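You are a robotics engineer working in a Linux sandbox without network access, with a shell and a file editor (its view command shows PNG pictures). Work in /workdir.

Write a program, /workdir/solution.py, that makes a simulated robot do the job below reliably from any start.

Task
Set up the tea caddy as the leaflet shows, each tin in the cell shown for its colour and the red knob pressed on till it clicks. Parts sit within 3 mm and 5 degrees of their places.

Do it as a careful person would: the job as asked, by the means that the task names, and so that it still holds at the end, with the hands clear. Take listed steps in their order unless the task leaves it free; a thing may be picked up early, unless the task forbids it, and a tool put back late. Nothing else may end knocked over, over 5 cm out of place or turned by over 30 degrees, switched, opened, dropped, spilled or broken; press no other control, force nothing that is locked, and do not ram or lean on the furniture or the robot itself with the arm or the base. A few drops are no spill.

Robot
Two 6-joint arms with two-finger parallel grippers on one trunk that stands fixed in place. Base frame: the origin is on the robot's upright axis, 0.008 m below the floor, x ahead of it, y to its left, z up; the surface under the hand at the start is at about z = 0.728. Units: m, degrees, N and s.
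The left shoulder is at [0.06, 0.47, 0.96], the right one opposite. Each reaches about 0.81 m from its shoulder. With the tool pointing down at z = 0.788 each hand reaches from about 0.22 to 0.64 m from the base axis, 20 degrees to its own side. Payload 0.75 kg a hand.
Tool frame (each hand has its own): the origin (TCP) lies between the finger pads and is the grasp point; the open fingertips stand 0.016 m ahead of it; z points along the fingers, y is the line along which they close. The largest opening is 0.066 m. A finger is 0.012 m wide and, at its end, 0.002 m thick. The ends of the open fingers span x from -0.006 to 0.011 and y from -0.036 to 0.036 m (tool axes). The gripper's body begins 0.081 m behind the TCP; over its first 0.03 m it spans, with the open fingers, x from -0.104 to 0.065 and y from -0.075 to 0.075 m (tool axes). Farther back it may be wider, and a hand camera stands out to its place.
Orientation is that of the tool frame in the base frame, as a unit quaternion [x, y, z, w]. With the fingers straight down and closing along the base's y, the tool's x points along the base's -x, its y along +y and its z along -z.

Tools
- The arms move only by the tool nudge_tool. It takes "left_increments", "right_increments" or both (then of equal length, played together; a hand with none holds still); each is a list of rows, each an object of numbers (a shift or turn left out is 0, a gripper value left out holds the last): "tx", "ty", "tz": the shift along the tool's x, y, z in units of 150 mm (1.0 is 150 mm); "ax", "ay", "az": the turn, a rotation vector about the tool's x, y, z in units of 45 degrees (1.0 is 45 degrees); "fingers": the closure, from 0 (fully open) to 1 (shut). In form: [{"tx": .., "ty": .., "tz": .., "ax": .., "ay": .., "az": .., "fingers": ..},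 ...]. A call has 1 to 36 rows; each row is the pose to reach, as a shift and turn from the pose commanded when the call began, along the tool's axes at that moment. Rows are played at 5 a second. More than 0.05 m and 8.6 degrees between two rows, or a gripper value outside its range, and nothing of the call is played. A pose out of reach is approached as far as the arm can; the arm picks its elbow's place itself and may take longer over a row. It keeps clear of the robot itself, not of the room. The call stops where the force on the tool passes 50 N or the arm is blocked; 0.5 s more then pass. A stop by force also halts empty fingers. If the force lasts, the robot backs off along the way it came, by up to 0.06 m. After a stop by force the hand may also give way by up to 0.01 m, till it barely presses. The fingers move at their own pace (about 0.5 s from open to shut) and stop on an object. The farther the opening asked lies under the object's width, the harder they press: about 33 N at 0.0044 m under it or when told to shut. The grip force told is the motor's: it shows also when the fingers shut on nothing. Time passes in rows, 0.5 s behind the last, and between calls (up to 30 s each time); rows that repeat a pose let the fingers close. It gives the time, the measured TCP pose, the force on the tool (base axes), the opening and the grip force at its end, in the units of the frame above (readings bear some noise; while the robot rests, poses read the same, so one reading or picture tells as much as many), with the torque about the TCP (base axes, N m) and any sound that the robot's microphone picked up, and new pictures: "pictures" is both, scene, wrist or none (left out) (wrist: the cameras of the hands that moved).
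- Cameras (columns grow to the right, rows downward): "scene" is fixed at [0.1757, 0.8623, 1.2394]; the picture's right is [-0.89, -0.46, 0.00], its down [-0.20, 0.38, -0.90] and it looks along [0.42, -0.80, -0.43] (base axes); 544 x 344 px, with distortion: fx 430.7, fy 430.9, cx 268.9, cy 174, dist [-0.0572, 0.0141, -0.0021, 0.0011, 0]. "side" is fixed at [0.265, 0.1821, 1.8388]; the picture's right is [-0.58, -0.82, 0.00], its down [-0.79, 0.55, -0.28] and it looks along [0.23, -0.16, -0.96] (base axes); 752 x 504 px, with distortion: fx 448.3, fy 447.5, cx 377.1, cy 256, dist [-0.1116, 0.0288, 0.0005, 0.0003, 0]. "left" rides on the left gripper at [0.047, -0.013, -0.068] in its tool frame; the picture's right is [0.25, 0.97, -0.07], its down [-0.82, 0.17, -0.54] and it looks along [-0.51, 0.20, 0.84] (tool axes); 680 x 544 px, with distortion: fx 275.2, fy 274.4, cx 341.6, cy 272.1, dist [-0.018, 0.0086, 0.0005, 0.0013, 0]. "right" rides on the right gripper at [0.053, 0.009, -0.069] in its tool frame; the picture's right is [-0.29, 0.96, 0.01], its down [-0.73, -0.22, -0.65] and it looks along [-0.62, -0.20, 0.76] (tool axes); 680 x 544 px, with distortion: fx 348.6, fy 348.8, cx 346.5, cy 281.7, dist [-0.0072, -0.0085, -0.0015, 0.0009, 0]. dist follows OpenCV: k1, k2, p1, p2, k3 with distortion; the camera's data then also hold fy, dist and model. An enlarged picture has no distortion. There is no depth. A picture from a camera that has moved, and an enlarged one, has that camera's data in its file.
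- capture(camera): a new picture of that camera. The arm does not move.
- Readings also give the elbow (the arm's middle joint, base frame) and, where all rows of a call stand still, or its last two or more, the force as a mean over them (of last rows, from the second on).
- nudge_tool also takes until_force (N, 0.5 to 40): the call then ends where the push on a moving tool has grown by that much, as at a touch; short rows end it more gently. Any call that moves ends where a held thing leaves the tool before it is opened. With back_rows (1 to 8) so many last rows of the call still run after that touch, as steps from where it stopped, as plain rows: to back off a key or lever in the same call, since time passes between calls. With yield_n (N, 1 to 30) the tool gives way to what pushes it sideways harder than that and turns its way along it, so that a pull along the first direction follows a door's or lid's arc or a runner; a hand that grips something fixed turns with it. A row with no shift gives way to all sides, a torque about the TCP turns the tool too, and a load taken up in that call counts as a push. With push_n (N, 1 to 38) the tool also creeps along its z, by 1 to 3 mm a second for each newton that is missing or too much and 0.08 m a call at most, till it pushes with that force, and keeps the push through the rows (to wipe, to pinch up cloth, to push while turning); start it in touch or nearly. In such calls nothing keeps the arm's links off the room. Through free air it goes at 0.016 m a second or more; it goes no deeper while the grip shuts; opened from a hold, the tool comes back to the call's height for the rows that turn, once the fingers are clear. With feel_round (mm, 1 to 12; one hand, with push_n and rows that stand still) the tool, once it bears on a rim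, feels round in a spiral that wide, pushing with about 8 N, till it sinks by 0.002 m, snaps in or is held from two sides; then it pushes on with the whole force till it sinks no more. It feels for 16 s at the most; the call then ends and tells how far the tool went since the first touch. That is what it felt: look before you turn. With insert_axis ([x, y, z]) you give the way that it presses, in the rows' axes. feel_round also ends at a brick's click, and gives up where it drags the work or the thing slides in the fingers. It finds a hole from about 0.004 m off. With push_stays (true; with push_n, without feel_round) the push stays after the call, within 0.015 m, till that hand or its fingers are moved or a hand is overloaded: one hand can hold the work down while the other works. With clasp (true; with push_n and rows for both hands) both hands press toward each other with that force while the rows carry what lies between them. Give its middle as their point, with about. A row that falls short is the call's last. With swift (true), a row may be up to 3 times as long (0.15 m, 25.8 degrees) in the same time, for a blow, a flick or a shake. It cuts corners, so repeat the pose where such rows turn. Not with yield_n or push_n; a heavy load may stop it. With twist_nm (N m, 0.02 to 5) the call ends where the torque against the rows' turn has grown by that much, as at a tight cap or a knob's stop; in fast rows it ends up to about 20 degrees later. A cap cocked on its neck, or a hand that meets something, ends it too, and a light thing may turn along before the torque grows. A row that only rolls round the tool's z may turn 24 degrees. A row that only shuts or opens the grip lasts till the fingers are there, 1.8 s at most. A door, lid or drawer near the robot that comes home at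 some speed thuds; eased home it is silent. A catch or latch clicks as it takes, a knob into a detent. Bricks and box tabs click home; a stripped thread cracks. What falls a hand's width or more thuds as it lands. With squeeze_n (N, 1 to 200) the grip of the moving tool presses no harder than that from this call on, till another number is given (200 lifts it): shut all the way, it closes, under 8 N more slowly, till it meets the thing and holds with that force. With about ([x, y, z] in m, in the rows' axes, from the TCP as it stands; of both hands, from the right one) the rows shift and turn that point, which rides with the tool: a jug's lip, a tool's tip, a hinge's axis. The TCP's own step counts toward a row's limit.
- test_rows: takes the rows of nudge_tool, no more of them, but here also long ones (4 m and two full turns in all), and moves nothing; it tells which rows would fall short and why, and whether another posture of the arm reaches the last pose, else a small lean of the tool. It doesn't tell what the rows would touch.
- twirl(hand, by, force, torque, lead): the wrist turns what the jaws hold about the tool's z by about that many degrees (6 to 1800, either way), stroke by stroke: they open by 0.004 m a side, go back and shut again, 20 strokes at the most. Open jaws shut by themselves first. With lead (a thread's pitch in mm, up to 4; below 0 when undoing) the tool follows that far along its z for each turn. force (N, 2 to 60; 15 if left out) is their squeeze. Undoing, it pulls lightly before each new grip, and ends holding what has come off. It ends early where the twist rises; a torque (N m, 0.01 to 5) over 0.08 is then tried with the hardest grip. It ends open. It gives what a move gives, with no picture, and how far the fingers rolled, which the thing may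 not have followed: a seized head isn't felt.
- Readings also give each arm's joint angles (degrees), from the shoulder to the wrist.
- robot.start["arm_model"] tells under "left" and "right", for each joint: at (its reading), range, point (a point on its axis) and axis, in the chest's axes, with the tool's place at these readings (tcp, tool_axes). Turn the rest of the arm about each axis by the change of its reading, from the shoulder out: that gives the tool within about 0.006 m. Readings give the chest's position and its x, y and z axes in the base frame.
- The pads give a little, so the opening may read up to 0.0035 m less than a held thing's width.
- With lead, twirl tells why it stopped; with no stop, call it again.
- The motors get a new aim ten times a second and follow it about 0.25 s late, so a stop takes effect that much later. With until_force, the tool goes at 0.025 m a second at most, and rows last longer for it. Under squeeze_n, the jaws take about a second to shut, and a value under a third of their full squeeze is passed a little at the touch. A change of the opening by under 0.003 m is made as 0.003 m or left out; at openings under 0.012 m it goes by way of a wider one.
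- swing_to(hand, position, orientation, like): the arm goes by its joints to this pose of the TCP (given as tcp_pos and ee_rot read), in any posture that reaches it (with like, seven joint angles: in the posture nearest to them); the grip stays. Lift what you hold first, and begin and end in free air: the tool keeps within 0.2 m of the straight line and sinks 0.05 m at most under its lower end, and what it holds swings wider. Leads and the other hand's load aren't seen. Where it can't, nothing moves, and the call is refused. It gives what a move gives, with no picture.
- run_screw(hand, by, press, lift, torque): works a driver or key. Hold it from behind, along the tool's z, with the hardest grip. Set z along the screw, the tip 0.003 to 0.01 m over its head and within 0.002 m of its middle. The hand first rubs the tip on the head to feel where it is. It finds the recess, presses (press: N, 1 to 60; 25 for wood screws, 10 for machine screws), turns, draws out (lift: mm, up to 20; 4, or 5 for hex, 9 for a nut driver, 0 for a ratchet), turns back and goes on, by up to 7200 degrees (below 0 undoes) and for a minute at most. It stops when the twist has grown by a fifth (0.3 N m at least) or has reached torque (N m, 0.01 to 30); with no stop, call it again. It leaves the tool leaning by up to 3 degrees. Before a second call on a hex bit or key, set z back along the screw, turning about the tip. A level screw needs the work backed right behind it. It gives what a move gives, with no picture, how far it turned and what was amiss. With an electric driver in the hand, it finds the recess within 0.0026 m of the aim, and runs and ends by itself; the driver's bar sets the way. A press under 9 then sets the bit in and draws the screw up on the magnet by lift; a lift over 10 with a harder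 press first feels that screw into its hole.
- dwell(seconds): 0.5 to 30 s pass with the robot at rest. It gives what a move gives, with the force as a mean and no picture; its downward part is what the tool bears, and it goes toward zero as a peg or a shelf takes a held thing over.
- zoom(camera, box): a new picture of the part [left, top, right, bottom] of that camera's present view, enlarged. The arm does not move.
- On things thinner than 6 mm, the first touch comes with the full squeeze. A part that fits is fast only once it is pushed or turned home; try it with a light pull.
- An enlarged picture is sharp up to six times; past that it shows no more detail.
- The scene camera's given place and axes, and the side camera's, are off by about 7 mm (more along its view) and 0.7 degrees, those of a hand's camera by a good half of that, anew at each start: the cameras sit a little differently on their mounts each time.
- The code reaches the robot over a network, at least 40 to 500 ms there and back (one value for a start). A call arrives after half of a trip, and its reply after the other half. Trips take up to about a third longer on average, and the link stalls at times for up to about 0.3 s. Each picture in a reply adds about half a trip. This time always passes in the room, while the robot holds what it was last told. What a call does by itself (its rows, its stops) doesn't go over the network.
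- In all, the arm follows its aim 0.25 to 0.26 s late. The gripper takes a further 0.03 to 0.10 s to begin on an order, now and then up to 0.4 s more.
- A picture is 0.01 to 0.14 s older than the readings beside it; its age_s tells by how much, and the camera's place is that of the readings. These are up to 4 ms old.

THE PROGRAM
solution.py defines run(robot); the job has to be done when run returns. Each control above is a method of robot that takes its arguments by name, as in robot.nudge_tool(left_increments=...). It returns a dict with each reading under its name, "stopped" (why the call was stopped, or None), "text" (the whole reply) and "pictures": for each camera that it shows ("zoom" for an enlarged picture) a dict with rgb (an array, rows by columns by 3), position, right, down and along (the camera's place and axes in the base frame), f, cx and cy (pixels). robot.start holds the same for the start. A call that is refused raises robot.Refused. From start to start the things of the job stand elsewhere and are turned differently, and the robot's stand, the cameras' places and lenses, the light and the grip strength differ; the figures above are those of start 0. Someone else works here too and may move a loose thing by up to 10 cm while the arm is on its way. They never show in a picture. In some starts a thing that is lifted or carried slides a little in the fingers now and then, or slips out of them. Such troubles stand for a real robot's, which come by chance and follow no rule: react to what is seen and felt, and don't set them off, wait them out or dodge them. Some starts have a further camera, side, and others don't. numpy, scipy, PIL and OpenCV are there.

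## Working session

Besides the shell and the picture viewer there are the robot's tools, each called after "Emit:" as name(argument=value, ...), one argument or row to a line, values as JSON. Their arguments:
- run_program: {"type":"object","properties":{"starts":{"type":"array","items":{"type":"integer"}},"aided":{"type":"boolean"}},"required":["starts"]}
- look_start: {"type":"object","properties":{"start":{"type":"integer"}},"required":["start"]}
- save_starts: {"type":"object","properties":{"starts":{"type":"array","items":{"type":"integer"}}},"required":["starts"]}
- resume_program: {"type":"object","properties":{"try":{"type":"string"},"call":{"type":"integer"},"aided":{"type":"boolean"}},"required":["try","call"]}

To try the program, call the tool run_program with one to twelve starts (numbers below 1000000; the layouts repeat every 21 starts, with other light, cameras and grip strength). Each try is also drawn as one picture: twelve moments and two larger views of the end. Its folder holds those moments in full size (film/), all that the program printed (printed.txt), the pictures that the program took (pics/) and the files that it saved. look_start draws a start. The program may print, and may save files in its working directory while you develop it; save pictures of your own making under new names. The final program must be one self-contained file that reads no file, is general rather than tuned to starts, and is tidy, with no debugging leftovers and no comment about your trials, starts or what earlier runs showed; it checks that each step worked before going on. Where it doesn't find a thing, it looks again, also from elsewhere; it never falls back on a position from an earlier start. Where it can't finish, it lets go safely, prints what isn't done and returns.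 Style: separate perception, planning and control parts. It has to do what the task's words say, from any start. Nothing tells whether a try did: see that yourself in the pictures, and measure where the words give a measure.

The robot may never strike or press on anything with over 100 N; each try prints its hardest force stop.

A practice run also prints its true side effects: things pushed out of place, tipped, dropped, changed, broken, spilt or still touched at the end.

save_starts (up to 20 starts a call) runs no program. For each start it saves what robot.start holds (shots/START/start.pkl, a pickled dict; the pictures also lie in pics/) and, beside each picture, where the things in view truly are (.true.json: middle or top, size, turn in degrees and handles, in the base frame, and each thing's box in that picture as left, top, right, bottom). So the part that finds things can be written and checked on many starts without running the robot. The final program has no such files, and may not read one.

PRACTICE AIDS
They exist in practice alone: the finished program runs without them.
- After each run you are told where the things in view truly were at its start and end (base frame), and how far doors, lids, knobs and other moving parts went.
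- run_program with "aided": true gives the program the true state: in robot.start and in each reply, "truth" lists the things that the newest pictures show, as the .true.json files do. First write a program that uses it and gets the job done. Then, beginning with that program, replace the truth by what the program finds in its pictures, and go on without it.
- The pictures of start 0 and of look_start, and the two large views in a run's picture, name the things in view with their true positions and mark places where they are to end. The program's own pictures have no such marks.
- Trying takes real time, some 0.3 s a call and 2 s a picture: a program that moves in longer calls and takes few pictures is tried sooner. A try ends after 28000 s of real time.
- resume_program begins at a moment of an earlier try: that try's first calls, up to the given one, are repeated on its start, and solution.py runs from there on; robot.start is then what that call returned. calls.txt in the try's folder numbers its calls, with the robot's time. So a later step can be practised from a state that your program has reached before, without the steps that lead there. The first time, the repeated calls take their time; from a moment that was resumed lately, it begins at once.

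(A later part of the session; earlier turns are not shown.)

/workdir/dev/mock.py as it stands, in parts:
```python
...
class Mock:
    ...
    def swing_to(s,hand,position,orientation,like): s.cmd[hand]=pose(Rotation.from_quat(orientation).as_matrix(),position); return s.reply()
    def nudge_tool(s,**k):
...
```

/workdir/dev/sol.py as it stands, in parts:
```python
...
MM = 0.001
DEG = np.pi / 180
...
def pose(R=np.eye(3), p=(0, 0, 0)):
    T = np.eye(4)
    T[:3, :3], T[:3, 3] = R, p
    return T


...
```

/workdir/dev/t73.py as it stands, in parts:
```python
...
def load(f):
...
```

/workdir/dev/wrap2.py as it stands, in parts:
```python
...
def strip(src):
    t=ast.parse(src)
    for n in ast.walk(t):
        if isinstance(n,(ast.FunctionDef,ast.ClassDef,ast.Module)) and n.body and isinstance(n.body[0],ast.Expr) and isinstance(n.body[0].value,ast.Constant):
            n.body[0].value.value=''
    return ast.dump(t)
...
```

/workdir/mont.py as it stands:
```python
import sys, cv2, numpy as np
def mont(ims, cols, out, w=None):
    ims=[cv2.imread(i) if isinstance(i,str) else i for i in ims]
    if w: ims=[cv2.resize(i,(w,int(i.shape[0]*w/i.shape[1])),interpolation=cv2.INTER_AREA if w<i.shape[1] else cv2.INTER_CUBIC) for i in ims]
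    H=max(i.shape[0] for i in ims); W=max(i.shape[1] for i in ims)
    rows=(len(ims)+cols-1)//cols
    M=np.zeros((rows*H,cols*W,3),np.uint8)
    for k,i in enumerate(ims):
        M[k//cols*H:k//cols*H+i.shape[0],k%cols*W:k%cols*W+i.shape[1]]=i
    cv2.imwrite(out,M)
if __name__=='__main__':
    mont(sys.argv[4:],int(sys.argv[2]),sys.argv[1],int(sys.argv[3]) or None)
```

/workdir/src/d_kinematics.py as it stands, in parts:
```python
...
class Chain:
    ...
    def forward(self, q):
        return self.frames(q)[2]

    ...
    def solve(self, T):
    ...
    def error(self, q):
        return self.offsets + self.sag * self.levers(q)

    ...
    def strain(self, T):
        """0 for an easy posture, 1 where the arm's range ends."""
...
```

View /workdir/v/a.png

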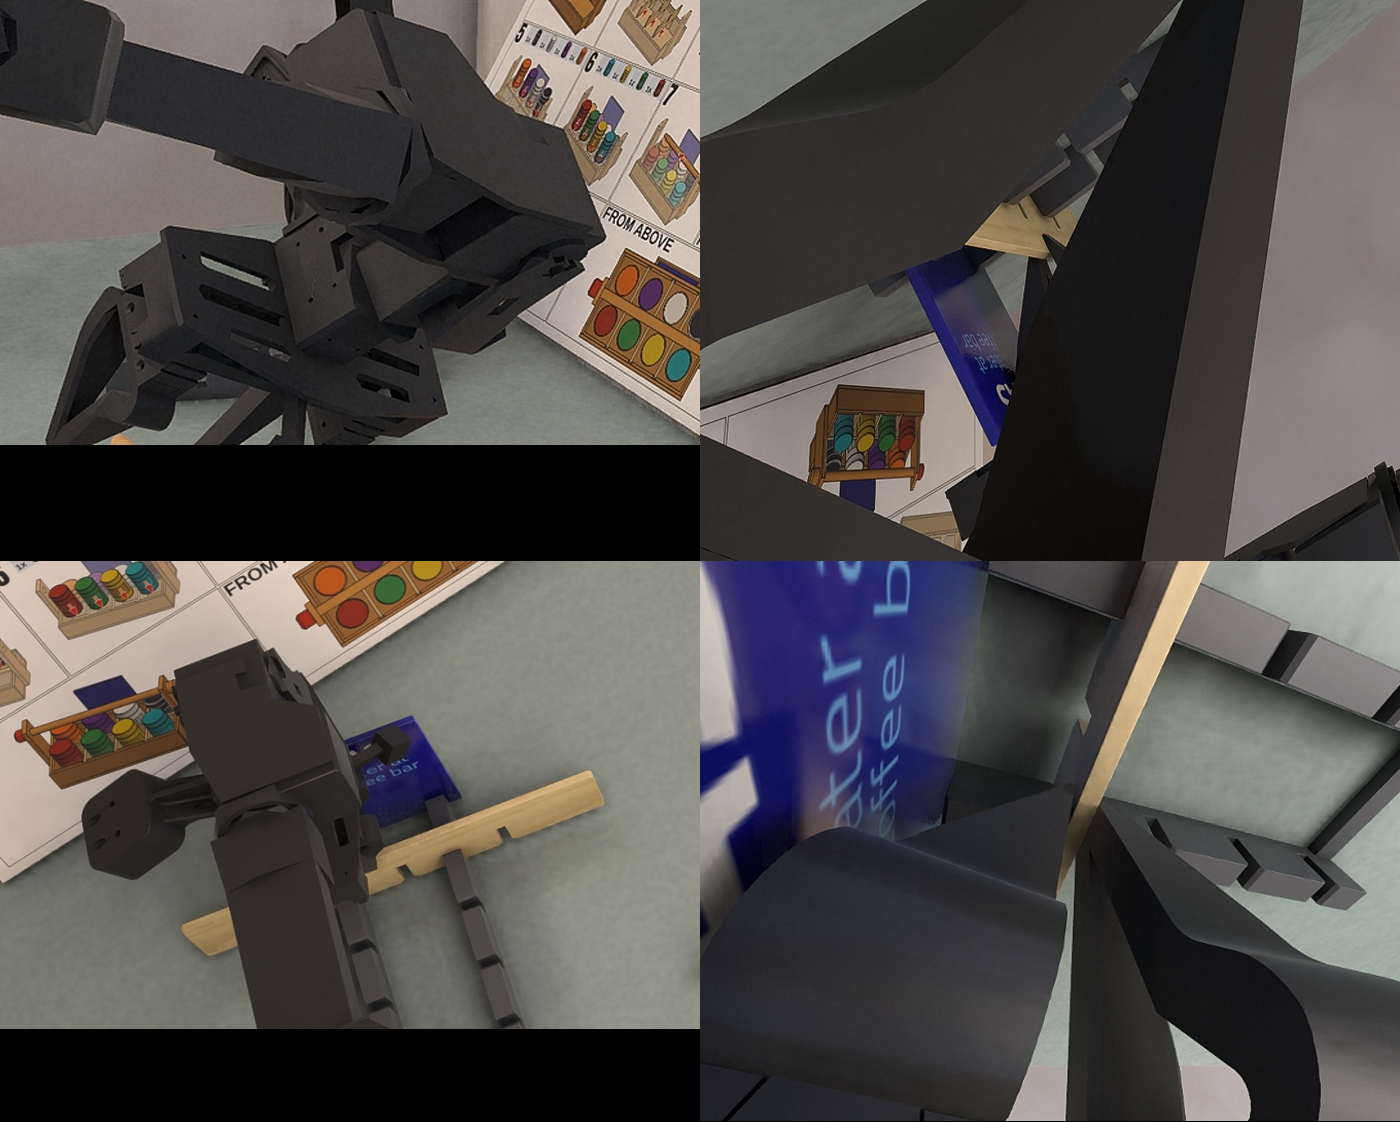

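```bash
cd /workdir && cat > solution.py <<'EOF'
import numpy as np
from scipy.spatial.transform import Rotation
def run(robot):
    R = Rotation.from_quat(robot.start["left_ee_rot"]).as_matrix()
    p = robot.capture(camera="side")["pictures"]["side"]
    d = np.array([0.59, 0.39, 0.79]) - p["position"]; z = d @ p["along"]
    u, v = p["cx"] + p["f"] * (d @ p["right"]) / z, p["cy"] + p["f"] * (d @ p["down"]) / z
    r = p["f"] * 0.14 / z
    for k in range(6):
        rows = [dict(zip(("tx", "ty", "tz"), map(float, R[2] * s / 0.15))) for s in (0.008, 0.016)]
        a = robot.nudge_tool(left_increments=rows); print(a["left_tcp_pos"], a["left_ee_rot"], end=" ")
        robot.capture(camera="left")
EOF
python3 - <<'EOF'
import glob,re,numpy as np
rows=[]
for f in sorted(glob.glob('runs/04[4-8]_*/log.txt')):
    cur=None; prev=None; k=0
    for l in open(f):
        if 'TESTDROP' in l or 'TESTSHOVE' in l or 'SLIDE' in l and k or 'RECOVER' in l and k: prev=None
        m=re.search(r'rackgone \d+ (\d+) (\S+) \[(.*)\]',l)
        if 'SLOT_IN' in l: k+=1; first=True; name=l.split('SLOT_IN')[1].strip()
        if m and k:
            d=np.array(m[3].split(),float)
            if first and prev is not None: rows.append((f[5:17],name,*(d-prev)[[0,1,5]],float(m[2])))
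            first=False; prev=d
print(len(rows))
a=np.array([r[2:] for r in rows]); print(np.percentile(np.abs(a[:,:3]),(50,90,97,100),axis=0).round(1))
for r in rows:
    if max(abs(r[2]),abs(r[3]))>4 or abs(r[4])>2 or r[5]<.45: print(r[0],r[1],np.round(r[2:],1))
EOF
```

```text
116
[[ 0.5  0.5  0.2]
 [ 1.8  2.   0.6]
 [ 2.7  3.9  0.8]
 [13.3  8.9  1.3]]
044_start318 short divider [ 0.8  1.6 -0.6  0.4]
044_start327 short divider [0.7 8.9 0.1 0.7]
044_start327 long divider [ 1.2  0.2 -0.1  0.4]
045_start327 card [-2.8  0.5 -0.6  0.3]
048_start346 long divider [-10.3  -3.8   0.6   0.3]
048_start346 long divider [-13.3  -7.4  -1.3   0.5]
```

Emit:
resume_program(
  try="047_start341",
  call=229,
)

```text
start 341: the program ran to its end; ended at 364 s after 13 calls; force stops 0; side effects: tea long is still touched; picture: runs/052_start341/film.png
truly, at the start (base frame, m): tea caddy middle [0.595, 0.037, 0.805], turned -85.0 degrees; short divider middle [0.476, 0.41, 0.756], turned -97.0 degrees; short divider middle [0.516, 0.405, 0.756], turned -97.0 degrees; short divider middle [0.556, 0.396, 0.756], turned -96.0 degrees; long divider middle [0.596, 0.392, 0.756], turned -98.0 degrees; tea menu card middle [0.636, 0.391, 0.792], turned -97.0 degrees; assam tea tin middle [0.576, -0.336, 0.768], turned -106.0 degrees; green tea tin middle [0.69, -0.16, 0.768], turned -83.0 degrees; chamomile tea tin middle [0.703, -0.346, 0.768], turned -98.0 degrees; mint tea tin middle [0.605, -0.151, 0.768], turned -124.0 degrees; rooibos tea tin middle [0.52, -0.19, 0.768], turned -90.0 degrees; berry tea tin middle [0.47, -0.251, 0.768], turned -32.0 degrees; jasmine tea tin middle [0.385, -0.266, 0.768], turned -161.0 degrees; chai tea tin middle [0.542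, -0.263, 0.768], turned -109.0 degrees; caddy handle middle [0.432, 0.097, 0.75], turned -2.0 degrees; handle knob middle [0.397, -0.116, 0.736], turned -109.0 degrees
truly, at the end (base frame, m): tea caddy middle [0.288, 0.024, 0.805], turned -90.0 degrees; short divider middle [0.282, -0.041, 0.756], turned -180.0 degrees; short divider middle [0.281, 0.024, 0.756], turned 0.0 degrees; short divider middle [0.282, 0.09, 0.756], turned 0.0 degrees; long divider middle [0.589, 0.392, 0.837], turned -98.0 degrees; tea menu card middle [0.616, 0.364, 0.789], turned -106.0 degrees; assam tea tin middle [0.576, -0.336, 0.768], turned -106.0 degrees; green tea tin middle [0.69, -0.16, 0.768], turned -83.0 degrees; chamomile tea tin middle [0.703, -0.346, 0.768], turned -98.0 degrees; mint tea tin middle [0.605, -0.151, 0.768], turned -124.0 degrees; rooibos tea tin middle [0.52, -0.19, 0.768], turned -90.0 degrees; berry tea tin middle [0.47, -0.251, 0.768], turned -32.0 degrees; jasmine tea tin middle [0.385, -0.266, 0.768], turned -161.0 degrees; chai tea tin middle [0.542, -0.263, 0.768], turned -109.0 degrees; caddy handle middle [0.432, 0.097, 0.75], turned -2.0 degrees; handle knob middle [0.435, -0.38, 0.736], turned -139.0 degrees
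[0.5987, 0.4131, 0.7844] [-0.644, 0.76, 0.082, -0.041] [0.5955, 0.4132, 0.7955] [-0.643, 0.759, 0.088, -0.046] [0.5954, 0.4123, 0.811] [-0.643, 0.759, 0.089, -0.047] [0.5958, 0.4122, 0.8271] [-0.644, 0.759, 0.089, -0.047] [0.5959, 0.4122, 0.8425] [-0.644, 0.758, 0.09, -0.048] [0.5968, 0.412, 0.8629] [-0.645, 0.758, 0.088, -0.045]
```

```bash
cd /workdir && cp bak/solution_047.py solution.py; python3 mont.py v/a.png 3 450 $(ls runs/052_start341/pics/*left.png | tail -6); cat src/i_control.py
```

```text
# =============================================================================
# Control: moving soft joints that have friction
# =============================================================================

FRICTION = np.array([0.24, 0.6, 0.36, 0.12, 0.04, 0.25]) * DEG   # how far a joint trails its aim
DROOP = np.array([0, 2.3, 1.7, 0, 0, 0]) * DEG                   # per metre of the weight's lever
FINEST = np.array([0.05, 0.07, 0.1, 0.1, 0, 0.15]) * DEG         # smaller corrections are left out
STIFFNESS = np.array([43, 265, 227, 78, 37, 10.4])                # N m per radian
LEARNING = np.array([0.5, 0.6, 0.5, 0.3, 0.2, 0.3])
MOST_ROWS = 36


class Stopped(Trouble):
    """The robot ended a move early."""


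def row_between(A, B):
    step = difference(A, B) / np.repeat([0.15, 45 * DEG], 3)
    return dict(zip(("tx", "ty", "tz", "ax", "ay", "az"), map(float, step)))


class Arm(Limb):
    """A limb with its motors' aim, and the leads of that aim at which each joint starts to move."""

    def __init__(self, name, start):
        chain = Chain(name, start)
        super().__init__(chain, chain.read(start), start[name + "_gripper_width"])
        self.name, self.held, self.taken, self.exit = name, None, None, None
        self.aim, self.heading = self.neutral(self.q), np.zeros(6)
        self.forget_leads()

    def forget_leads(self):
        self.leads = {sign: sign * FRICTION for sign in (-1, 1)}

    def grips(self, thickness):
        return max(thickness - 5 * MM, 1.2 * MM) < self.width < thickness + 4 * MM

    def neutral(self, q):
        return q - DROOP * self.chain.levers(q)

    def slack_aim(self):
        return self.neutral(self.q) + (self.leads[1] + self.leads[-1]) / 2

    def pressing_aim(self, force, point=PINCH, q=None):
        """The aim at which the tool, with the joints at q, presses with this force."""
        q = self.q if q is None else q
        bend = self.chain.jacobian(q + self.chain.error(q), point)[:3].T @ force / STIFFNESS
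        slack = (self.leads[1] - self.leads[-1]) / 2
        return self.neutral(q) + self.leads[-1] + slack + bend + np.clip(2 * bend, -slack, slack)

    def adopt_trim(self):
        self.trim = inverse(self.chain.forward(self.q + self.chain.error(self.q))) @ self.tool.local

    def line(self, goal, step=6 * MM):
        """Joint readings along the straight way to the goal."""
        poses = [T @ inverse(self.trim) for T in steps_between(self.tool.T, goal, step)]
        if self.chain.strain(poses[-1]) > 1.25:
            raise Trouble(f"the {self.name} hand can't reach its place")
        return [self.chain.readings_for(T) for T in poses]

    def aims_for(self, path):
        """The motors' aims that draw the joints along a path of readings; the first takes up the slack."""
        aims, aim, resting = [], self.aim, self.q
        self.heading = np.zeros(6)
        for q in path:
            moves = np.abs(q - resting) > FINEST
            lead = np.where(q > resting, self.leads[1], self.leads[-1])
            if not aims:
                aims.append(np.where(moves & ((q > resting) != (aim > self.neutral(resting) + lead)),
                                     self.neutral(resting) + lead, aim))
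            self.heading = np.where(moves, np.sign(q - resting), self.heading)
            aim, resting = np.where(moves, self.neutral(q) + lead, aim), np.where(moves, q, resting)
            aims.append(aim)
        return aims

    def in_rows(self, aims):
        """The aims, with more between them where a step is too long for one row."""
        rows = []
        for a, b in zip([self.aim, *aims], aims):
            step = difference(self.chain.forward(a), self.chain.forward(b))
            rows += list(np.linspace(a, b, int(max(norm(step[:3]) / 0.046, norm(step[3:]) / (8 * DEG))) + 2)[1:])
        return rows

    def learn(self):
        """After a move through free air, correct the leads by those that the joints needed."""
        expected = np.where(self.heading > 0, self.leads[1], self.leads[-1])
        surprise = np.clip(self.aim - self.neutral(self.q) - expected, -DEG, DEG) * np.abs(self.heading) * LEARNING
        for sign in (-1, 1):
            self.leads[sign] = self.leads[sign] + surprise * np.where(self.heading == sign, 1, [0.4] * 3 + [1] * 3)
        width = np.clip(self.leads[1] - self.leads[-1], FRICTION, 3.5 * FRICTION)
        middle = np.clip((self.leads[1] + self.leads[-1]) / 2, -2 * DEG, 2 * DEG)
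        self.leads = {sign: middle + sign * width / 2 for sign in (-1, 1)}


class Rig:
    """Both arms, and all the calls that move them."""

    def __init__(self, robot):
        self.robot, self.reply, self.clicks = robot, robot.start, 0
        self.arms = self.left, self.right = [Arm(name, robot.start) for name in ("left", "right")]

    def other(self, arm):
        return self.right if arm is self.left else self.left

    def bears(self, arm):
        """Whether the hand or its load rests on something."""
        return self.reply[arm.name + "_force"][2] > 7

    def _call(self, control, **arguments):
        try:
            self.reply = reply = control(**arguments)
        except self.robot.Refused as refusal:
            raise Stopped(str(refusal)) from refusal
        self.clicks += any(sound in reply["text"] for sound in ("snap", "click"))
        for arm in self.arms:
            arm.q, arm.width = arm.chain.read(reply), reply[arm.name + "_gripper_width"]
            arm.place()

    def reset_aim(self, arm, aim=None):
        """Give the arm an absolute aim, so that later rows count from a known pose."""
        aim = arm.slack_aim() if aim is None else aim
        T = arm.chain.forward(aim)
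        try:
            self._call(self.robot.swing_to, hand=arm.name, position=T[:3, 3].tolist(),
                       orientation=Rotation.from_matrix(T[:3, :3]).as_quat().tolist(),
                       like=list(map(float, self.reply[arm.name + "_joint angles"])))
            arm.aim = aim
        except Stopped:
            arm.aim = arm.q   # where the robot leaves it after a stop or a release

    def play(self, aims, widths=None):
        """Send each arm's aims as rows, with the fingers' opening where one is given."""
        aims = {arm: arm.in_rows(path) for arm, path in aims.items()}
        count = max(map(len, aims.values()))
        for first in range(0, count, MOST_ROWS):
            rows, ends = {}, {}
            for arm, path in aims.items():
                part = [path[min(k, len(path) - 1)] for k in range(first, min(first + MOST_ROWS, count))]
                grip = {"fingers": float(np.clip(1 - widths[arm] / OPENING, 0, 1))} if arm in (widths or {}) else {}
                origin, ends[arm] = arm.chain.forward(arm.aim), part[-1]
                rows[arm.name + "_increments"] = [{**row_between(origin, arm.chain.forward(q)), **grip} for q in part]
            self._call(self.robot.nudge_tool, **rows)
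            for arm, aim in ends.items():
                arm.aim = aim
            why = self.reply["stopped"] or ("out of reach" in self.reply["text"] and "a pose was out of reach")
            if why:
                for arm in self.arms:
                    self.reset_aim(arm)
                raise Stopped(why)

    def follow(self, paths, widths=None):
        """Move through free air along paths of joint readings."""
        self.play({arm: arm.aims_for(path) for arm, path in paths.items()}, widths)
        for arm in paths:
            if not self.bears(arm):
                arm.learn()

    def settle(self, arm, goal, within=1.2 * MM, points=PINCH, step=6 * MM, tries=6):
        """Go straight to the goal, and correct until the given points of the tool are there or it touches down."""
        for done in range(tries):
            miss = np.linalg.norm(apply(goal, points) - apply(arm.tool.T, points), axis=-1).max()
            touching = done and self.bears(arm)
            if (done >= 2 or touching) and miss > 9 * MM:
                arm.forget_leads()
                self.reset_aim(arm)
                raise Stopped(f"something is in the {arm.name} hand's way")
            if touching:
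                return self.relax(arm)
            if miss < within and norm(difference(goal, arm.tool.T)[3:]) < 0.8 * DEG:
                return
            self.follow({arm: arm.line(goal, step)})

    def feed(self, arm, goal, way, point=PINCH, force=3.0, stride=12 * MM):
        """Advance along `way` to the goal in growing steps, pressing with the force (N) on whatever blocks.

        Returns the distance that is left.
        """
        def miss():
            return apply(goal, point) - apply(arm.tool.T, point)

        step, stalls, aside = 4 * MM, 0, np.zeros(3)
        while miss() @ way > MM and stalls < 2:
            before = miss() @ way
            aimed = max(before - step, 0)
            self.play({arm: arm.aims_for(arm.line(shift(aside - aimed * way) @ goal, 5 * MM))})
            left = miss() @ way
            if left - aimed < min(2.5 * MM, max(0.6 * (before - aimed), MM)):
                step, stalls = min(1.5 * step, stride), 0
                aside = np.clip(aside + 0.35 * (miss() - left * way), -2 * MM, 2 * MM)
            else:
                self.play({arm: [arm.pressing_aim(force * (1 + stalls / 2) * way, point)] * 2})
                step, stalls = 3 * MM, stalls + 1 + (aimed == 0) if before - miss() @ way < 1.5 * MM else 0
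        return miss() @ way

    def set_down(self, heights):
        """Lower each hand to its height, or until its load comes to rest on something."""
        goals = {arm: pose(arm.tool.T[:3, :3], (*arm.tool.p[:2], height)) for arm, height in heights.items()}
        fall = max((arm.tool.p[2] - height for arm, height in heights.items()), default=0)
        for rise in np.arange(-2 * MM, fall - 4 * MM, 9 * MM)[::-1]:
            goals = {arm: goal for arm, goal in goals.items() if not self.bears(arm)}
            if goals:
                self.follow({arm: arm.line(shift(rise * Z) @ goal, 4 * MM) for arm, goal in goals.items()})

    def grip(self, widths):
        self.play({arm: [arm.aim] * 2 for arm in widths}, widths)

    def relax(self, *arms):
        """Stop pressing: bring the aim back to where the joints stand."""
        self.ease({arm: arm.slack_aim() for arm in arms})

    def ease(self, aims):
        rows = int(max(np.abs(aim - arm.aim).max() for arm, aim in aims.items()) / DEG) + 2
        self.play({arm: list(np.linspace(arm.aim, aim, rows + 1)[1:]) for arm, aim in aims.items()})
```

View /workdir/v/a.png

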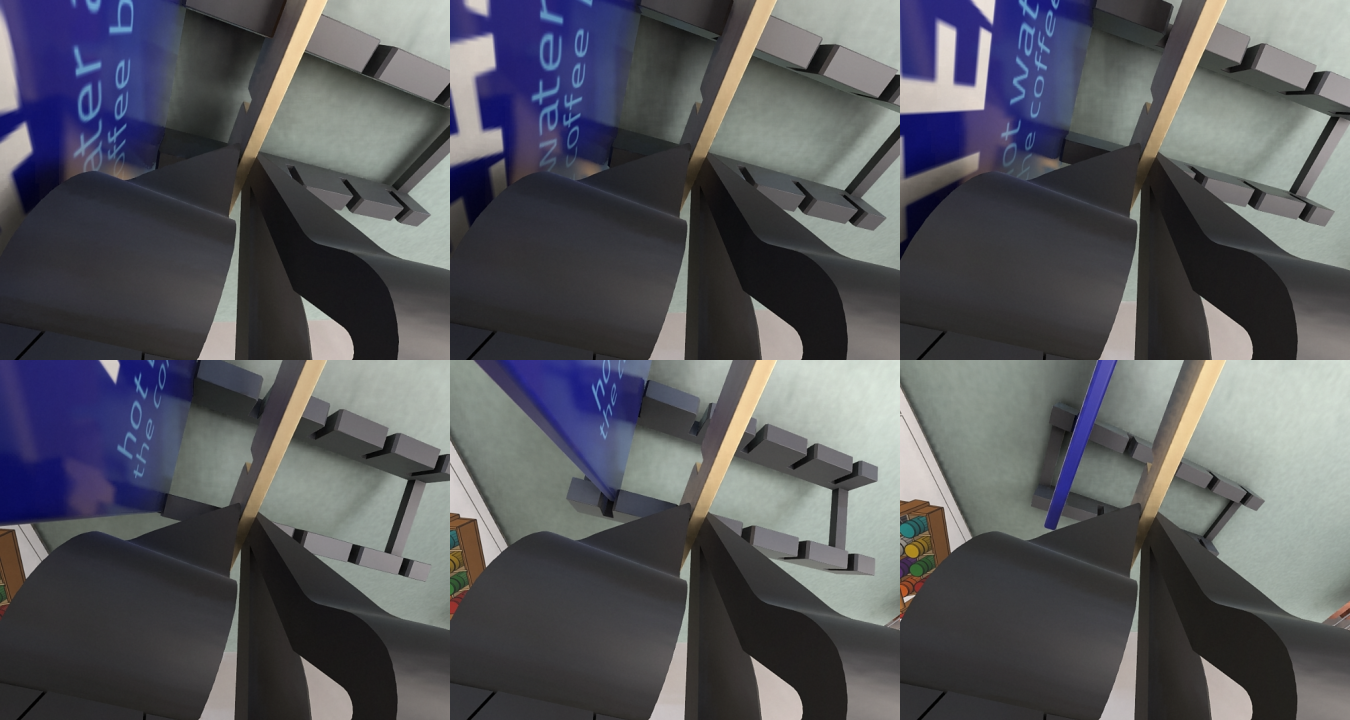

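```bash
cd /workdir; cat > solution.py <<'EOF'
import numpy as np
from scipy.spatial.transform import Rotation
def run(robot):
    R = Rotation.from_quat(robot.start["left_ee_rot"]).as_matrix()
    robot.swing_to(hand="right", position=[0.30, -0.2, 1.08], orientation=[0, 1, 0, 0])
    p = robot.capture(camera="scene")["pictures"]["scene"]
    d = np.array([0.58, 0.39, 0.82]) - p["position"]; z = d @ p["along"]
    u, v = p["cx"] + p["f"] * (d @ p["right"]) / z, p["cy"] + p["f"] * (d @ p["down"]) / z
    r = p["f"] * 0.12 / z
    for k in range(6):
        robot.zoom(camera="scene", box=[int(u - 1.2*r), int(v - r), int(u + 1.2*r), int(v + r)])
        rows = [dict(zip(("tx", "ty", "tz"), map(float, R[2] * s / 0.15))) for s in (0.008, 0.016)]
        a = robot.nudge_tool(left_increments=rows); print(a["left_force"], a["left_gripper_width"], end=" ")
EOF
```

```text
(no output)
```

Emit:
resume_program(
  try="047_start341",
  call=229,
)

```text
start 341: the program ran to its end; ended at 367 s after 14 calls; force stops 0; side effects: tea long is still touched; picture: runs/053_start341/film.png
truly, at the start (base frame, m): tea caddy middle [0.595, 0.037, 0.805], turned -85.0 degrees; short divider middle [0.476, 0.41, 0.756], turned -97.0 degrees; short divider middle [0.516, 0.405, 0.756], turned -97.0 degrees; short divider middle [0.556, 0.396, 0.756], turned -96.0 degrees; long divider middle [0.596, 0.392, 0.756], turned -98.0 degrees; tea menu card middle [0.636, 0.391, 0.792], turned -97.0 degrees; assam tea tin middle [0.576, -0.336, 0.768], turned -106.0 degrees; green tea tin middle [0.69, -0.16, 0.768], turned -83.0 degrees; chamomile tea tin middle [0.703, -0.346, 0.768], turned -98.0 degrees; mint tea tin middle [0.605, -0.151, 0.768], turned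 -124.0 degrees; rooibos tea tin middle [0.52, -0.19, 0.768], turned -90.0 degrees; berry tea tin middle [0.47, -0.251, 0.768], turned -32.0 degrees; jasmine tea tin middle [0.385, -0.266, 0.768], turned -161.0 degrees; chai tea tin middle [0.542, -0.263, 0.768], turned -109.0 degrees; caddy handle middle [0.432, 0.097, 0.75], turned -2.0 degrees; handle knob middle [0.397, -0.116, 0.736], turned -109.0 degrees
truly, at the end (base frame, m): tea caddy middle [0.288, 0.024, 0.805], turned -90.0 degrees; short divider middle [0.282, -0.041, 0.756], turned -180.0 degrees; short divider middle [0.281, 0.024, 0.756], turned 0.0 degrees; short divider middle [0.282, 0.09, 0.756], turned 0.0 degrees; long divider middle [0.589, 0.392, 0.836], turned -98.0 degrees; tea menu card middle [0.63, 0.405, 0.791], turned -102.0 degrees; assam tea tin middle [0.576, -0.336, 0.768], turned -106.0 degrees; green tea tin middle [0.69, -0.16, 0.768], turned -83.0 degrees; chamomile tea tin middle [0.703, -0.346, 0.768], turned -98.0 degrees; mint tea tin middle [0.605, -0.151, 0.768], turned -124.0 degrees; rooibos tea tin middle [0.52, -0.19, 0.768], turned -90.0 degrees; berry tea tin middle [0.47, -0.251, 0.768], turned -32.0 degrees; jasmine tea tin middle [0.385, -0.266, 0.768], turned -161.0 degrees; chai tea tin middle [0.542, -0.263, 0.768], turned -109.0 degrees; caddy handle middle [0.432, 0.097, 0.75], turned -2.0 degrees; handle knob middle [0.435, -0.38, 0.736], turned -139.0 degrees
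[4.1, -0.4, -3.0] 0.0042 [0.7, 0.3, -3.4] 0.0039 [1.1, -0.8, -4.2] 0.0039 [1.3, 0.1, -3.8] 0.0039 [1.4, 0.0, -3.8] 0.0039 [0.5, -0.1, -2.3] 0.0039
```

```bash
cd /workdir && cp solution.py dev/peek2.py; cp bak/solution_047.py solution.py; python3 mont.py v/a.png 3 560 $(ls runs/053_start341/pics/*zoom.png | tail -6); sed -n 48,75p src/c_parts.py; sed -n 343,352p src/h_planning.py
```

```text
TIN = Turned([[(TIN_RADIUS, 2.5), (TIN_RADIUS, TIN_HEIGHT - 1.5), (TIN_RADIUS - 1.5, TIN_HEIGHT)]])
TIN.add_band(TIN_RADIUS + 0.2, 65.7, 67.5)
ROD = Turned([[(10, 0), (14, 4), (14, ROD_HEAD)],
              [(ROD_RADIUS, ROD_HEAD), (ROD_RADIUS, ROD_LENGTH - ROD_STUB - 3), (6, ROD_LENGTH - ROD_STUB)],
              [(5.5, ROD_LENGTH - ROD_STUB), (5.5, ROD_LENGTH - 1.5), (4.2, ROD_LENGTH)]])
KNOB = Turned([[(KNOB_RADIUS, 0), (KNOB_RADIUS, KNOB_HEIGHT - 4), (10, KNOB_HEIGHT)]], spacing=2.0)

# The gripper in tool axes; a finger's y counts outward from its pad.
PINCH = np.array([3.3, 0, 14]) * MM
FINGER_END = np.array([(-1.8, 0.2, 16.2), (8.4, 0.2, 16.2), (8.4, 1.9, 16.2), (-1.8, 1.9, 16.2),
                       (-14, 3.3, -24), (20.7, 3.3, -24), (17, 18.4, -24), (-10.4, 18.4, -24)])
FINGER_ROOT = np.array([(-22, 5, -44), (27, 5, -44), (24, 26, -44), (-18, 26, -44),
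                        (-20, 5, -75), (25, 5, -75), (23, 26, -75), (-16, 26, -75)])
FINGERS = [Shape([FINGER_END * (1, s, 1), np.vstack([FINGER_END[4:], FINGER_ROOT]) * (1, s, 1)],
                 lines=[(0, 1), (1, 2), (2, 3), (3, 0), (0, 4), (1, 5), (2, 6), (3, 7)]) for s in (-1, 1)]
LINKS = [Blocks([(-32, 32, -45, 45, 0, 330)], 50), Blocks([(-25, 25, -45, 45, 0, 315)], 50)]
OPENING = 66 * MM
TRUNK = Blocks([(-100, 175, -600, 600, 700, 845), (-100, 60, -70, 70, 835, 1600)]
               + [(-40, 150, s * 380, s * 560, 835, 1000) for s in (-1, 1)], 500)


def palm_shape(lens):
    x, y, z = lens / MM
    return Blocks([(-24, 30, -75, 75, -99, -75), (-28, 28, -30, 30, -215, -99), (-108, -28, -23, 23, -140, -98),
                   (30, x + 20, y - 15, y + 15, z - 22, z + 6)], 500)
def grasp_pose(part, grip):
    """The tool's pose for this grip. A plate that leans in its slot is taken upright, or it would wedge there."""
    T, lean = part.T @ grip @ shift(PINCH), np.arcsin(np.clip(part.T[2, 1], -1, 1))
    if part.shape in (SHORT, LONG, CARD) and abs(lean) < 6 * DEG:
        T[:3, :3] = turn(-lean * part.T[:3, 0]) @ T[:3, :3]
    return T @ shift(-PINCH)


def thickness_of(part, grip=pose()):
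    """What lies between the pads, with the tool at this pose in the part's frame."""
```

View /workdir/v/a.png

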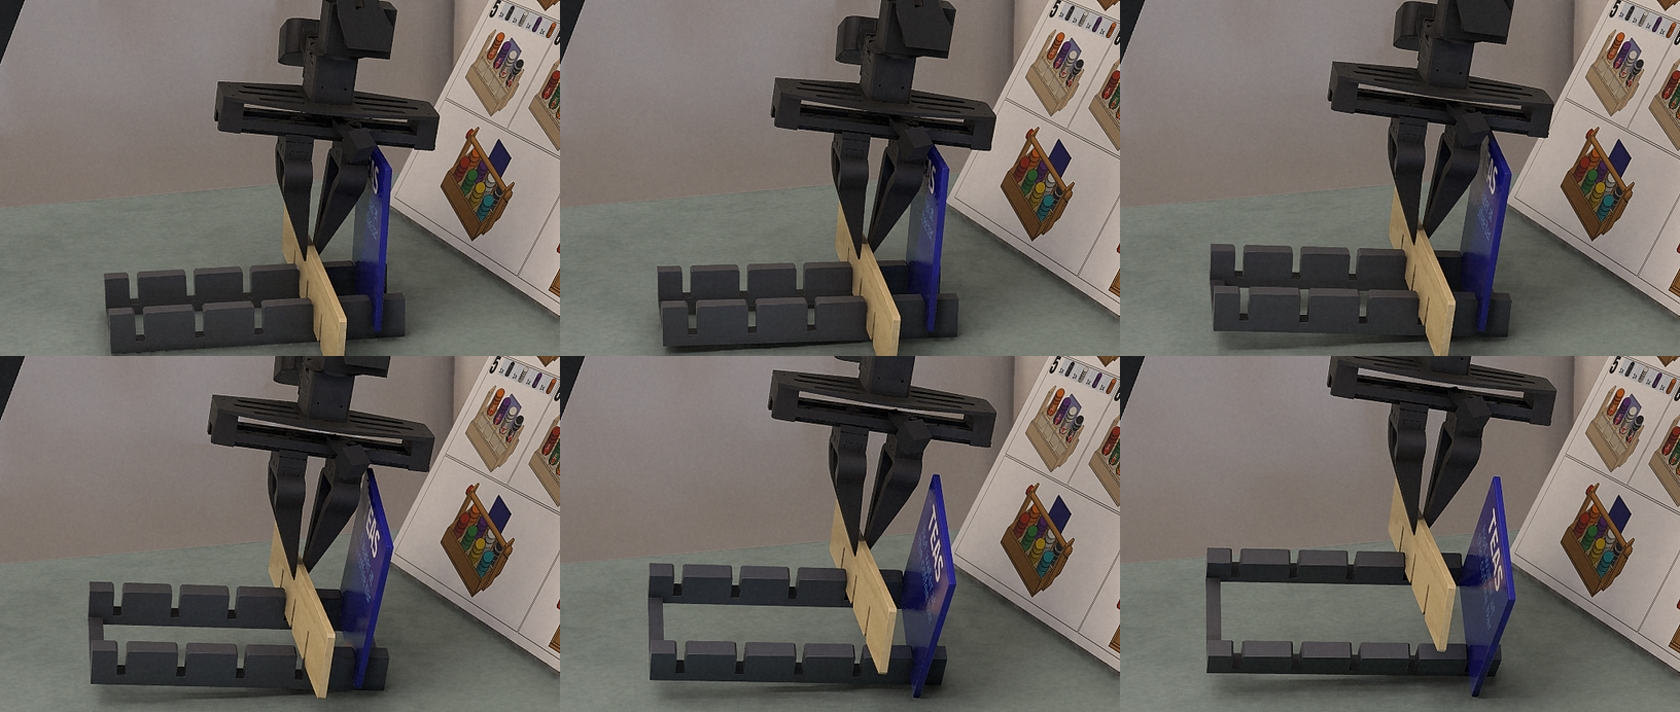

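```bash
cd /workdir/dev && ls ../runs/048_start341/ck_*; sed -n '8,125p' ../src/d_kinematics.py; cat > t100.py <<'EOF'
from hooks import *
f=sorted(glob.glob('/workdir/runs/048_start341/ck_*.pkl'))[-1]
j=pickle.load(open(f,'rb'))[0]; c=j.left.chain
T=pose(Rotation.from_quat([-0.644, 0.761, 0.076, -0.036]).as_matrix(),(0.6021, 0.4127, 0.7829))
q=c.solve(T); A=c.forward(q+c.error(q)); print('q',v(q/DEG),'err',v(c.error(q)/DEG)); print(v(A[:3,3]/MM),'cant',np.arcsin(A[2,1])/DEG,A[:3,:3].round(2).tolist(),'strain',c.strain(A),j.world.table)
EOF
python3 t100.py; grep -n "SLOT_IN long" -A32 ../runs/048_start341/log.txt | cut -c1-170
```

```text
../runs/048_start341/ck_258.4_154.pkl
../runs/048_start341/ck_306.9_193.pkl
../runs/048_start341/ck_353.4_229.pkl
../runs/048_start341/ck_448.2_304.pkl
../runs/048_start341/ck_97.5_43.pkl
REACH = 0.596
MOVING_JOINTS = [0, 1, 3, 4, 5, 6]


class Chain:
    """One arm's kinematics, with the errors of its readings and the mount of its camera."""

    def __init__(self, name, start):
        model = start["arm_model"][name]
        self.name, self.side = name, 1 if name == "left" else -1
        self.shoulder = np.add(start["chest position"], model["point"][1])
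        self.signs = np.where([1, 0, 0, 1, 0, 1], np.sign(model["axis"][0][2]), 1)
        self.limits = np.array(model["range"])[MOVING_JOINTS] * DEG
        self.limits[4, 0] = 12 * DEG   # a straight wrist would make the forearm spin
        self.offsets, self.sag = np.zeros(6), np.zeros(6)
        self.mount = inverse(self.forward(self.read(start))) @ camera_pose(start["pictures"][name])
        self.palm = palm_shape(self.mount[:3, 3])

    def frames(self, q):
        """The poses of upper arm, forearm and tool."""
        waist = turn(Z * q[0])
        upper = pose(waist @ turn(Y * (q[1] + CRANK)), self.shoulder)
        fore = pose(waist @ turn(Y * (q[1] + q[2])), apply(upper, Z * UPPER_ARM))
        R = fore[:3, :3] @ turn(Z * q[3]) @ turn(Y * q[4]) @ turn(Z * q[5])
        return upper, fore, pose(R, apply(fore, Z * FOREARM) + HAND * R[:, 2])

    def forward(self, q):
        return self.frames(q)[2]

    def jacobian(self, q, point=(0, 0, 0)):
        """Shift of a point of the tool, and the tool's turn, per turn of each joint."""
        upper, fore, tool = self.frames(q)
        axes = np.array([Z, upper[:3, 1], fore[:3, 1], fore[:3, 2], fore[:3, :3] @ turn(Z * q[3]) @ Y, tool[:3, 2]])
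        pivots = np.array([self.shoulder] * 2 + [fore[:3, 3]] * 2 + [apply(fore, Z * FOREARM)] * 2)
        return np.vstack([np.cross(axes, apply(tool, point) - pivots).T, axes.T])

    def wrist(self, T):
        return T[:3, 3] - HAND * T[:3, 2] - self.shoulder

    def solve(self, T):
        w = self.wrist(T)
        bend = np.arccos(np.clip((w @ w - UPPER_ARM ** 2 - FOREARM ** 2) / (2 * UPPER_ARM * FOREARM), -1, 1))
        lean = np.arctan2(norm(w[:2]), w[2]) - np.arctan2(FOREARM * np.sin(bend), UPPER_ARM + FOREARM * np.cos(bend))
        waist = np.arctan2(w[1], w[0])
        M = (turn(Z * waist) @ turn(Y * (lean + bend))).T @ T[:3, :3]
        return np.array([waist, lean - CRANK, bend + CRANK, np.arctan2(M[1, 2], M[0, 2]),
                         np.arccos(np.clip(M[2, 2], -1, 1)), np.arctan2(M[2, 1], -M[2, 0])])

    def read(self, reply):
        """The joint readings, sharpened by the finer reading of the tool's pose."""
        q = np.array(reply[self.name + "_joint angles"])[MOVING_JOINTS] * self.signs * DEG
        T = self.forward(q)
        gap = np.r_[reply[self.name + "_tcp_pos"] - T[:3, 3],
                    rotvec(Rotation.from_quat(reply[self.name + "_ee_rot"]).as_matrix() @ T[:3, :3].T)]
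        J, weights = self.jacobian(q), np.repeat([200.0, 1.0], 3)
        return q + np.linalg.solve(J.T * weights @ J + np.eye(6), J.T @ (weights * gap))

    def levers(self, q):
        """The lever of the hand's weight about each joint."""
        return -self.jacobian(q, (-0.01, 0, -0.1))[2]

    def error(self, q):
        return self.offsets + self.sag * self.levers(q)

    def readings_for(self, T):
        """The joint readings at which the tool truly stands at T."""
        q = self.solve(T)
        return q - self.error(q - self.offsets)

    def strain(self, T):
        """0 for an easy posture, 1 where the arm's range ends."""
        reach = norm(self.wrist(T))
        if reach > REACH:
            return 1 + (reach - REACH) / 0.03
        q = self.solve(T) - self.offsets
        room = np.minimum(q - self.limits[:, 0], self.limits[:, 1] - q).min()
        return max(0, 1 + (reach - REACH) / 0.03, 1 - (room - 3 * DEG) / (12 * DEG), 1 + (0.2 - reach) / 0.04)


class Limb:
    """The bodies of an arm at one moment. trim is what a picture has added to the tool's pose."""

    def __init__(self, chain, q, width):
        self.chain, self.q, self.width, self.trim = chain, q, width, pose()
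        self.tool = Body("hand", chain.palm, "grey", pose())
        self.camera = Frame(chain.mount, self.tool)
        self.fingers = [Body("finger", shape, "grey", pose(), parent=self.tool) for shape in FINGERS]
        self.links = [Body("arm", shape, "grey", pose()) for shape in LINKS]
        self.bodies = [self.tool, *self.fingers, *self.links]
        self.outer = [self.tool, *self.fingers, self.links[1]]
        self.place()

    def place(self):
        self.links[0].local, self.links[1].local, tool = self.chain.frames(self.q + self.chain.error(self.q))
        self.tool.local, self.camera.local = tool @ self.trim, self.chain.mount
        for finger, side in zip(self.fingers, (-1, 1)):
            finger.local = shift(side * self.width / 2 * Y)
q [-7.1 59.4 46.4 2.9 83.4 -88.1] err [0.9 0.2 -0.2 -2.5 -0.8 -0.3]
[605.2 412.8 781.7] cant 8.377567682138325 [[-0.14, -0.98, -0.14], [-0.99, 0.13, 0.02], [-0.0, 0.15, -0.99]] strain 0.3930513578929512 0.7256578821579871
262:229 353s SLOT_IN long divider
263-230 355s    . move_by l 4 [324.5 84.3 842.2] over [2.6 -2.2 9.7] w 12.9 F [0.5 0.2 -1.9]
264-231 359s    . travel l 18 [594.7 371.6 861.9] over [2.5 0.3 -3.4] w 12.9 F [-5.7 1.6 -0.5]
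265-232 359s   fit trial | long divider 54 0.80 [0.0 0.8 0.2 -0.1 0.0 0.7] | hand  [0.0 0.4 0.1 -0.1 0.0 0.1]
266-232 359s   rackgone 367 317 0.55 [-0.0 -0.2 -0.2 -0.0 0.0 0.1]
267-232 359s   settle 0 [-0.6 2.3 -1.0] [0.2 0.1 0.2]
268-233 362s    . settle l 10 [595.9 370.1 813.0] over [-3.7 -1.8 -8.6] w 12.9 F [-0.5 0.7 1.1]
269-233 362s   settle 1 [0.3 0.8 0.1] [0.1 0.1 -0.0]
270-234 362s   fit trial | long divider 51 0.80 [-0.0 -0.1 -0.0 0.1 -0.0 -0.1] | hand  [0.0 -0.2 -0.0 -0.0 -0.0 -0.1]
271-235 365s    . settle l 7 [593.8 370.1 776.4] over [-2.4 -2.0 -6.9] w 12.9 F [-0.6 1.1 0.9]
272-236 366s    . settle l 2 [594.1 369.8 776.5] over [2.4 -2.7 9.2] w 12.9 F [1.5 -0.3 -1.8]
273-237 367s    . settle l 2 [595.1 370.3 777.6] over [1.9 -3.3 8.7] w 12.9 F [5.0 -0.3 -1.7]
274-237 367s   settle 3 [-0.6 1.0 -0.2] [0.1 0.2 0.2]
275-238 367s   fit trial | long divider 54 0.81 [-0.1 -0.0 -0.2 0.2 0.0 -0.0] | hand  [0.1 -0.1 -0.6 -0.0 0.0 -0.0]
276-239 368s    . settle l 2 [597.9 369.1 779.4] over [-0.6 -3.0 -4.7] w 12.9 F [-6.1 0.4 1.2]
277-240 369s    . settle l 2 [595.5 368.1 777.7] over [-4.1 -1.0 -8.1] w 12.9 F [-0.5 0.3 0.9]
278-241 370s    . settle l 2 [595.4 369.2 776.3] over [1.4 1.6 -3.0] w 12.9 F [-4.1 0.3 0.6]
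279-242 372s    . settle l 2 [596.2 368.7 778.3] over [5.5 1.1 11.7] w 12.9 F [0.7 0.4 -2.3]
280-242 372s   settle 4 [0.4 -0.6 0.7] [0.1 0.0 -0.1]
281-242 372s TAKE left long divider
282-243 373s    . grip l 2 [598.6 368.5 780.6] over [3.1 1.4 9.3] w 3.9 F [5.0 -1.2 0.2]
283-244 376s    . move_by l 12 [600.0 368.5 863.9] over [3.0 1.1 12.1] w 3.9 F [0.4 0.6 -2.3]
284-246 385s    . travel l 38 [285.2 42.2 950.9] over [-1.5 -0.2 -7.1] w 3.9 F [0.2 -0.4 0.8]
285-246 385s WATCH right
286-247 387s    . travel r 6 [394.2 -63.5 871.9] over [-1.2 1.9 -3.7] w 65.8 F [-5.1 -3.9 0.1]
287-249 387s   fit trial | caddy 292 0.93 [-0.3 -0.4 -0.0 -0.0 0.0 -0.0] | long divider 36 0.60 [1.0 -0.1 1.7 0.3 -0.2 -0.2] | hand  [0.2 0.1 -0.5 -0.2 0.2 0.1] | hand  [
288-249 387s   fit trial | caddy 291 0.92 [-0.4 -0.5 -0.3 -0.0 0.0 -0.0] | long divider 34 0.60 [1.1 -0.1 1.7 0.3 -0.2 -0.2] | hand  [0.1 0.1 -0.3 -0.2 0.2 0.1] | hand  [
289-250 393s    . settle l 21 [286.0 44.2 832.8] over [-2.3 0.7 -5.9] w 3.9 F [-0.6 1.4 -0.2]
290-250 393s   settle 1 [-0.4 0.6 -1.3] [-0.1 -0.2 0.2]
291-253 393s   fit trial | caddy 395 0.88 [0.5 0.1 0.0 0.0 0.0 -0.0] | long divider 168 0.84 [-0.3 -0.1 -0.5 0.0 0.3 0.0] | hand  [-0.4 0.2 1.0 -0.0 -0.1 -0.1] | hand  [-
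292-254 395s    . settle l 2 [286.3 42.5 829.2] over [0.3 3.0 -5.8] w 3.9 F [-0.4 0.4 0.9]
293-254 395s   settle 1 [-0.1 -0.7 -0.7] [0.0 -0.0 -0.1]
294-255 396s    . feed l 2 [286.1 42.9 825.7] over [0.7 3.0 -6.4] w 3.9 F [0.0 -1.0 0.8]
```

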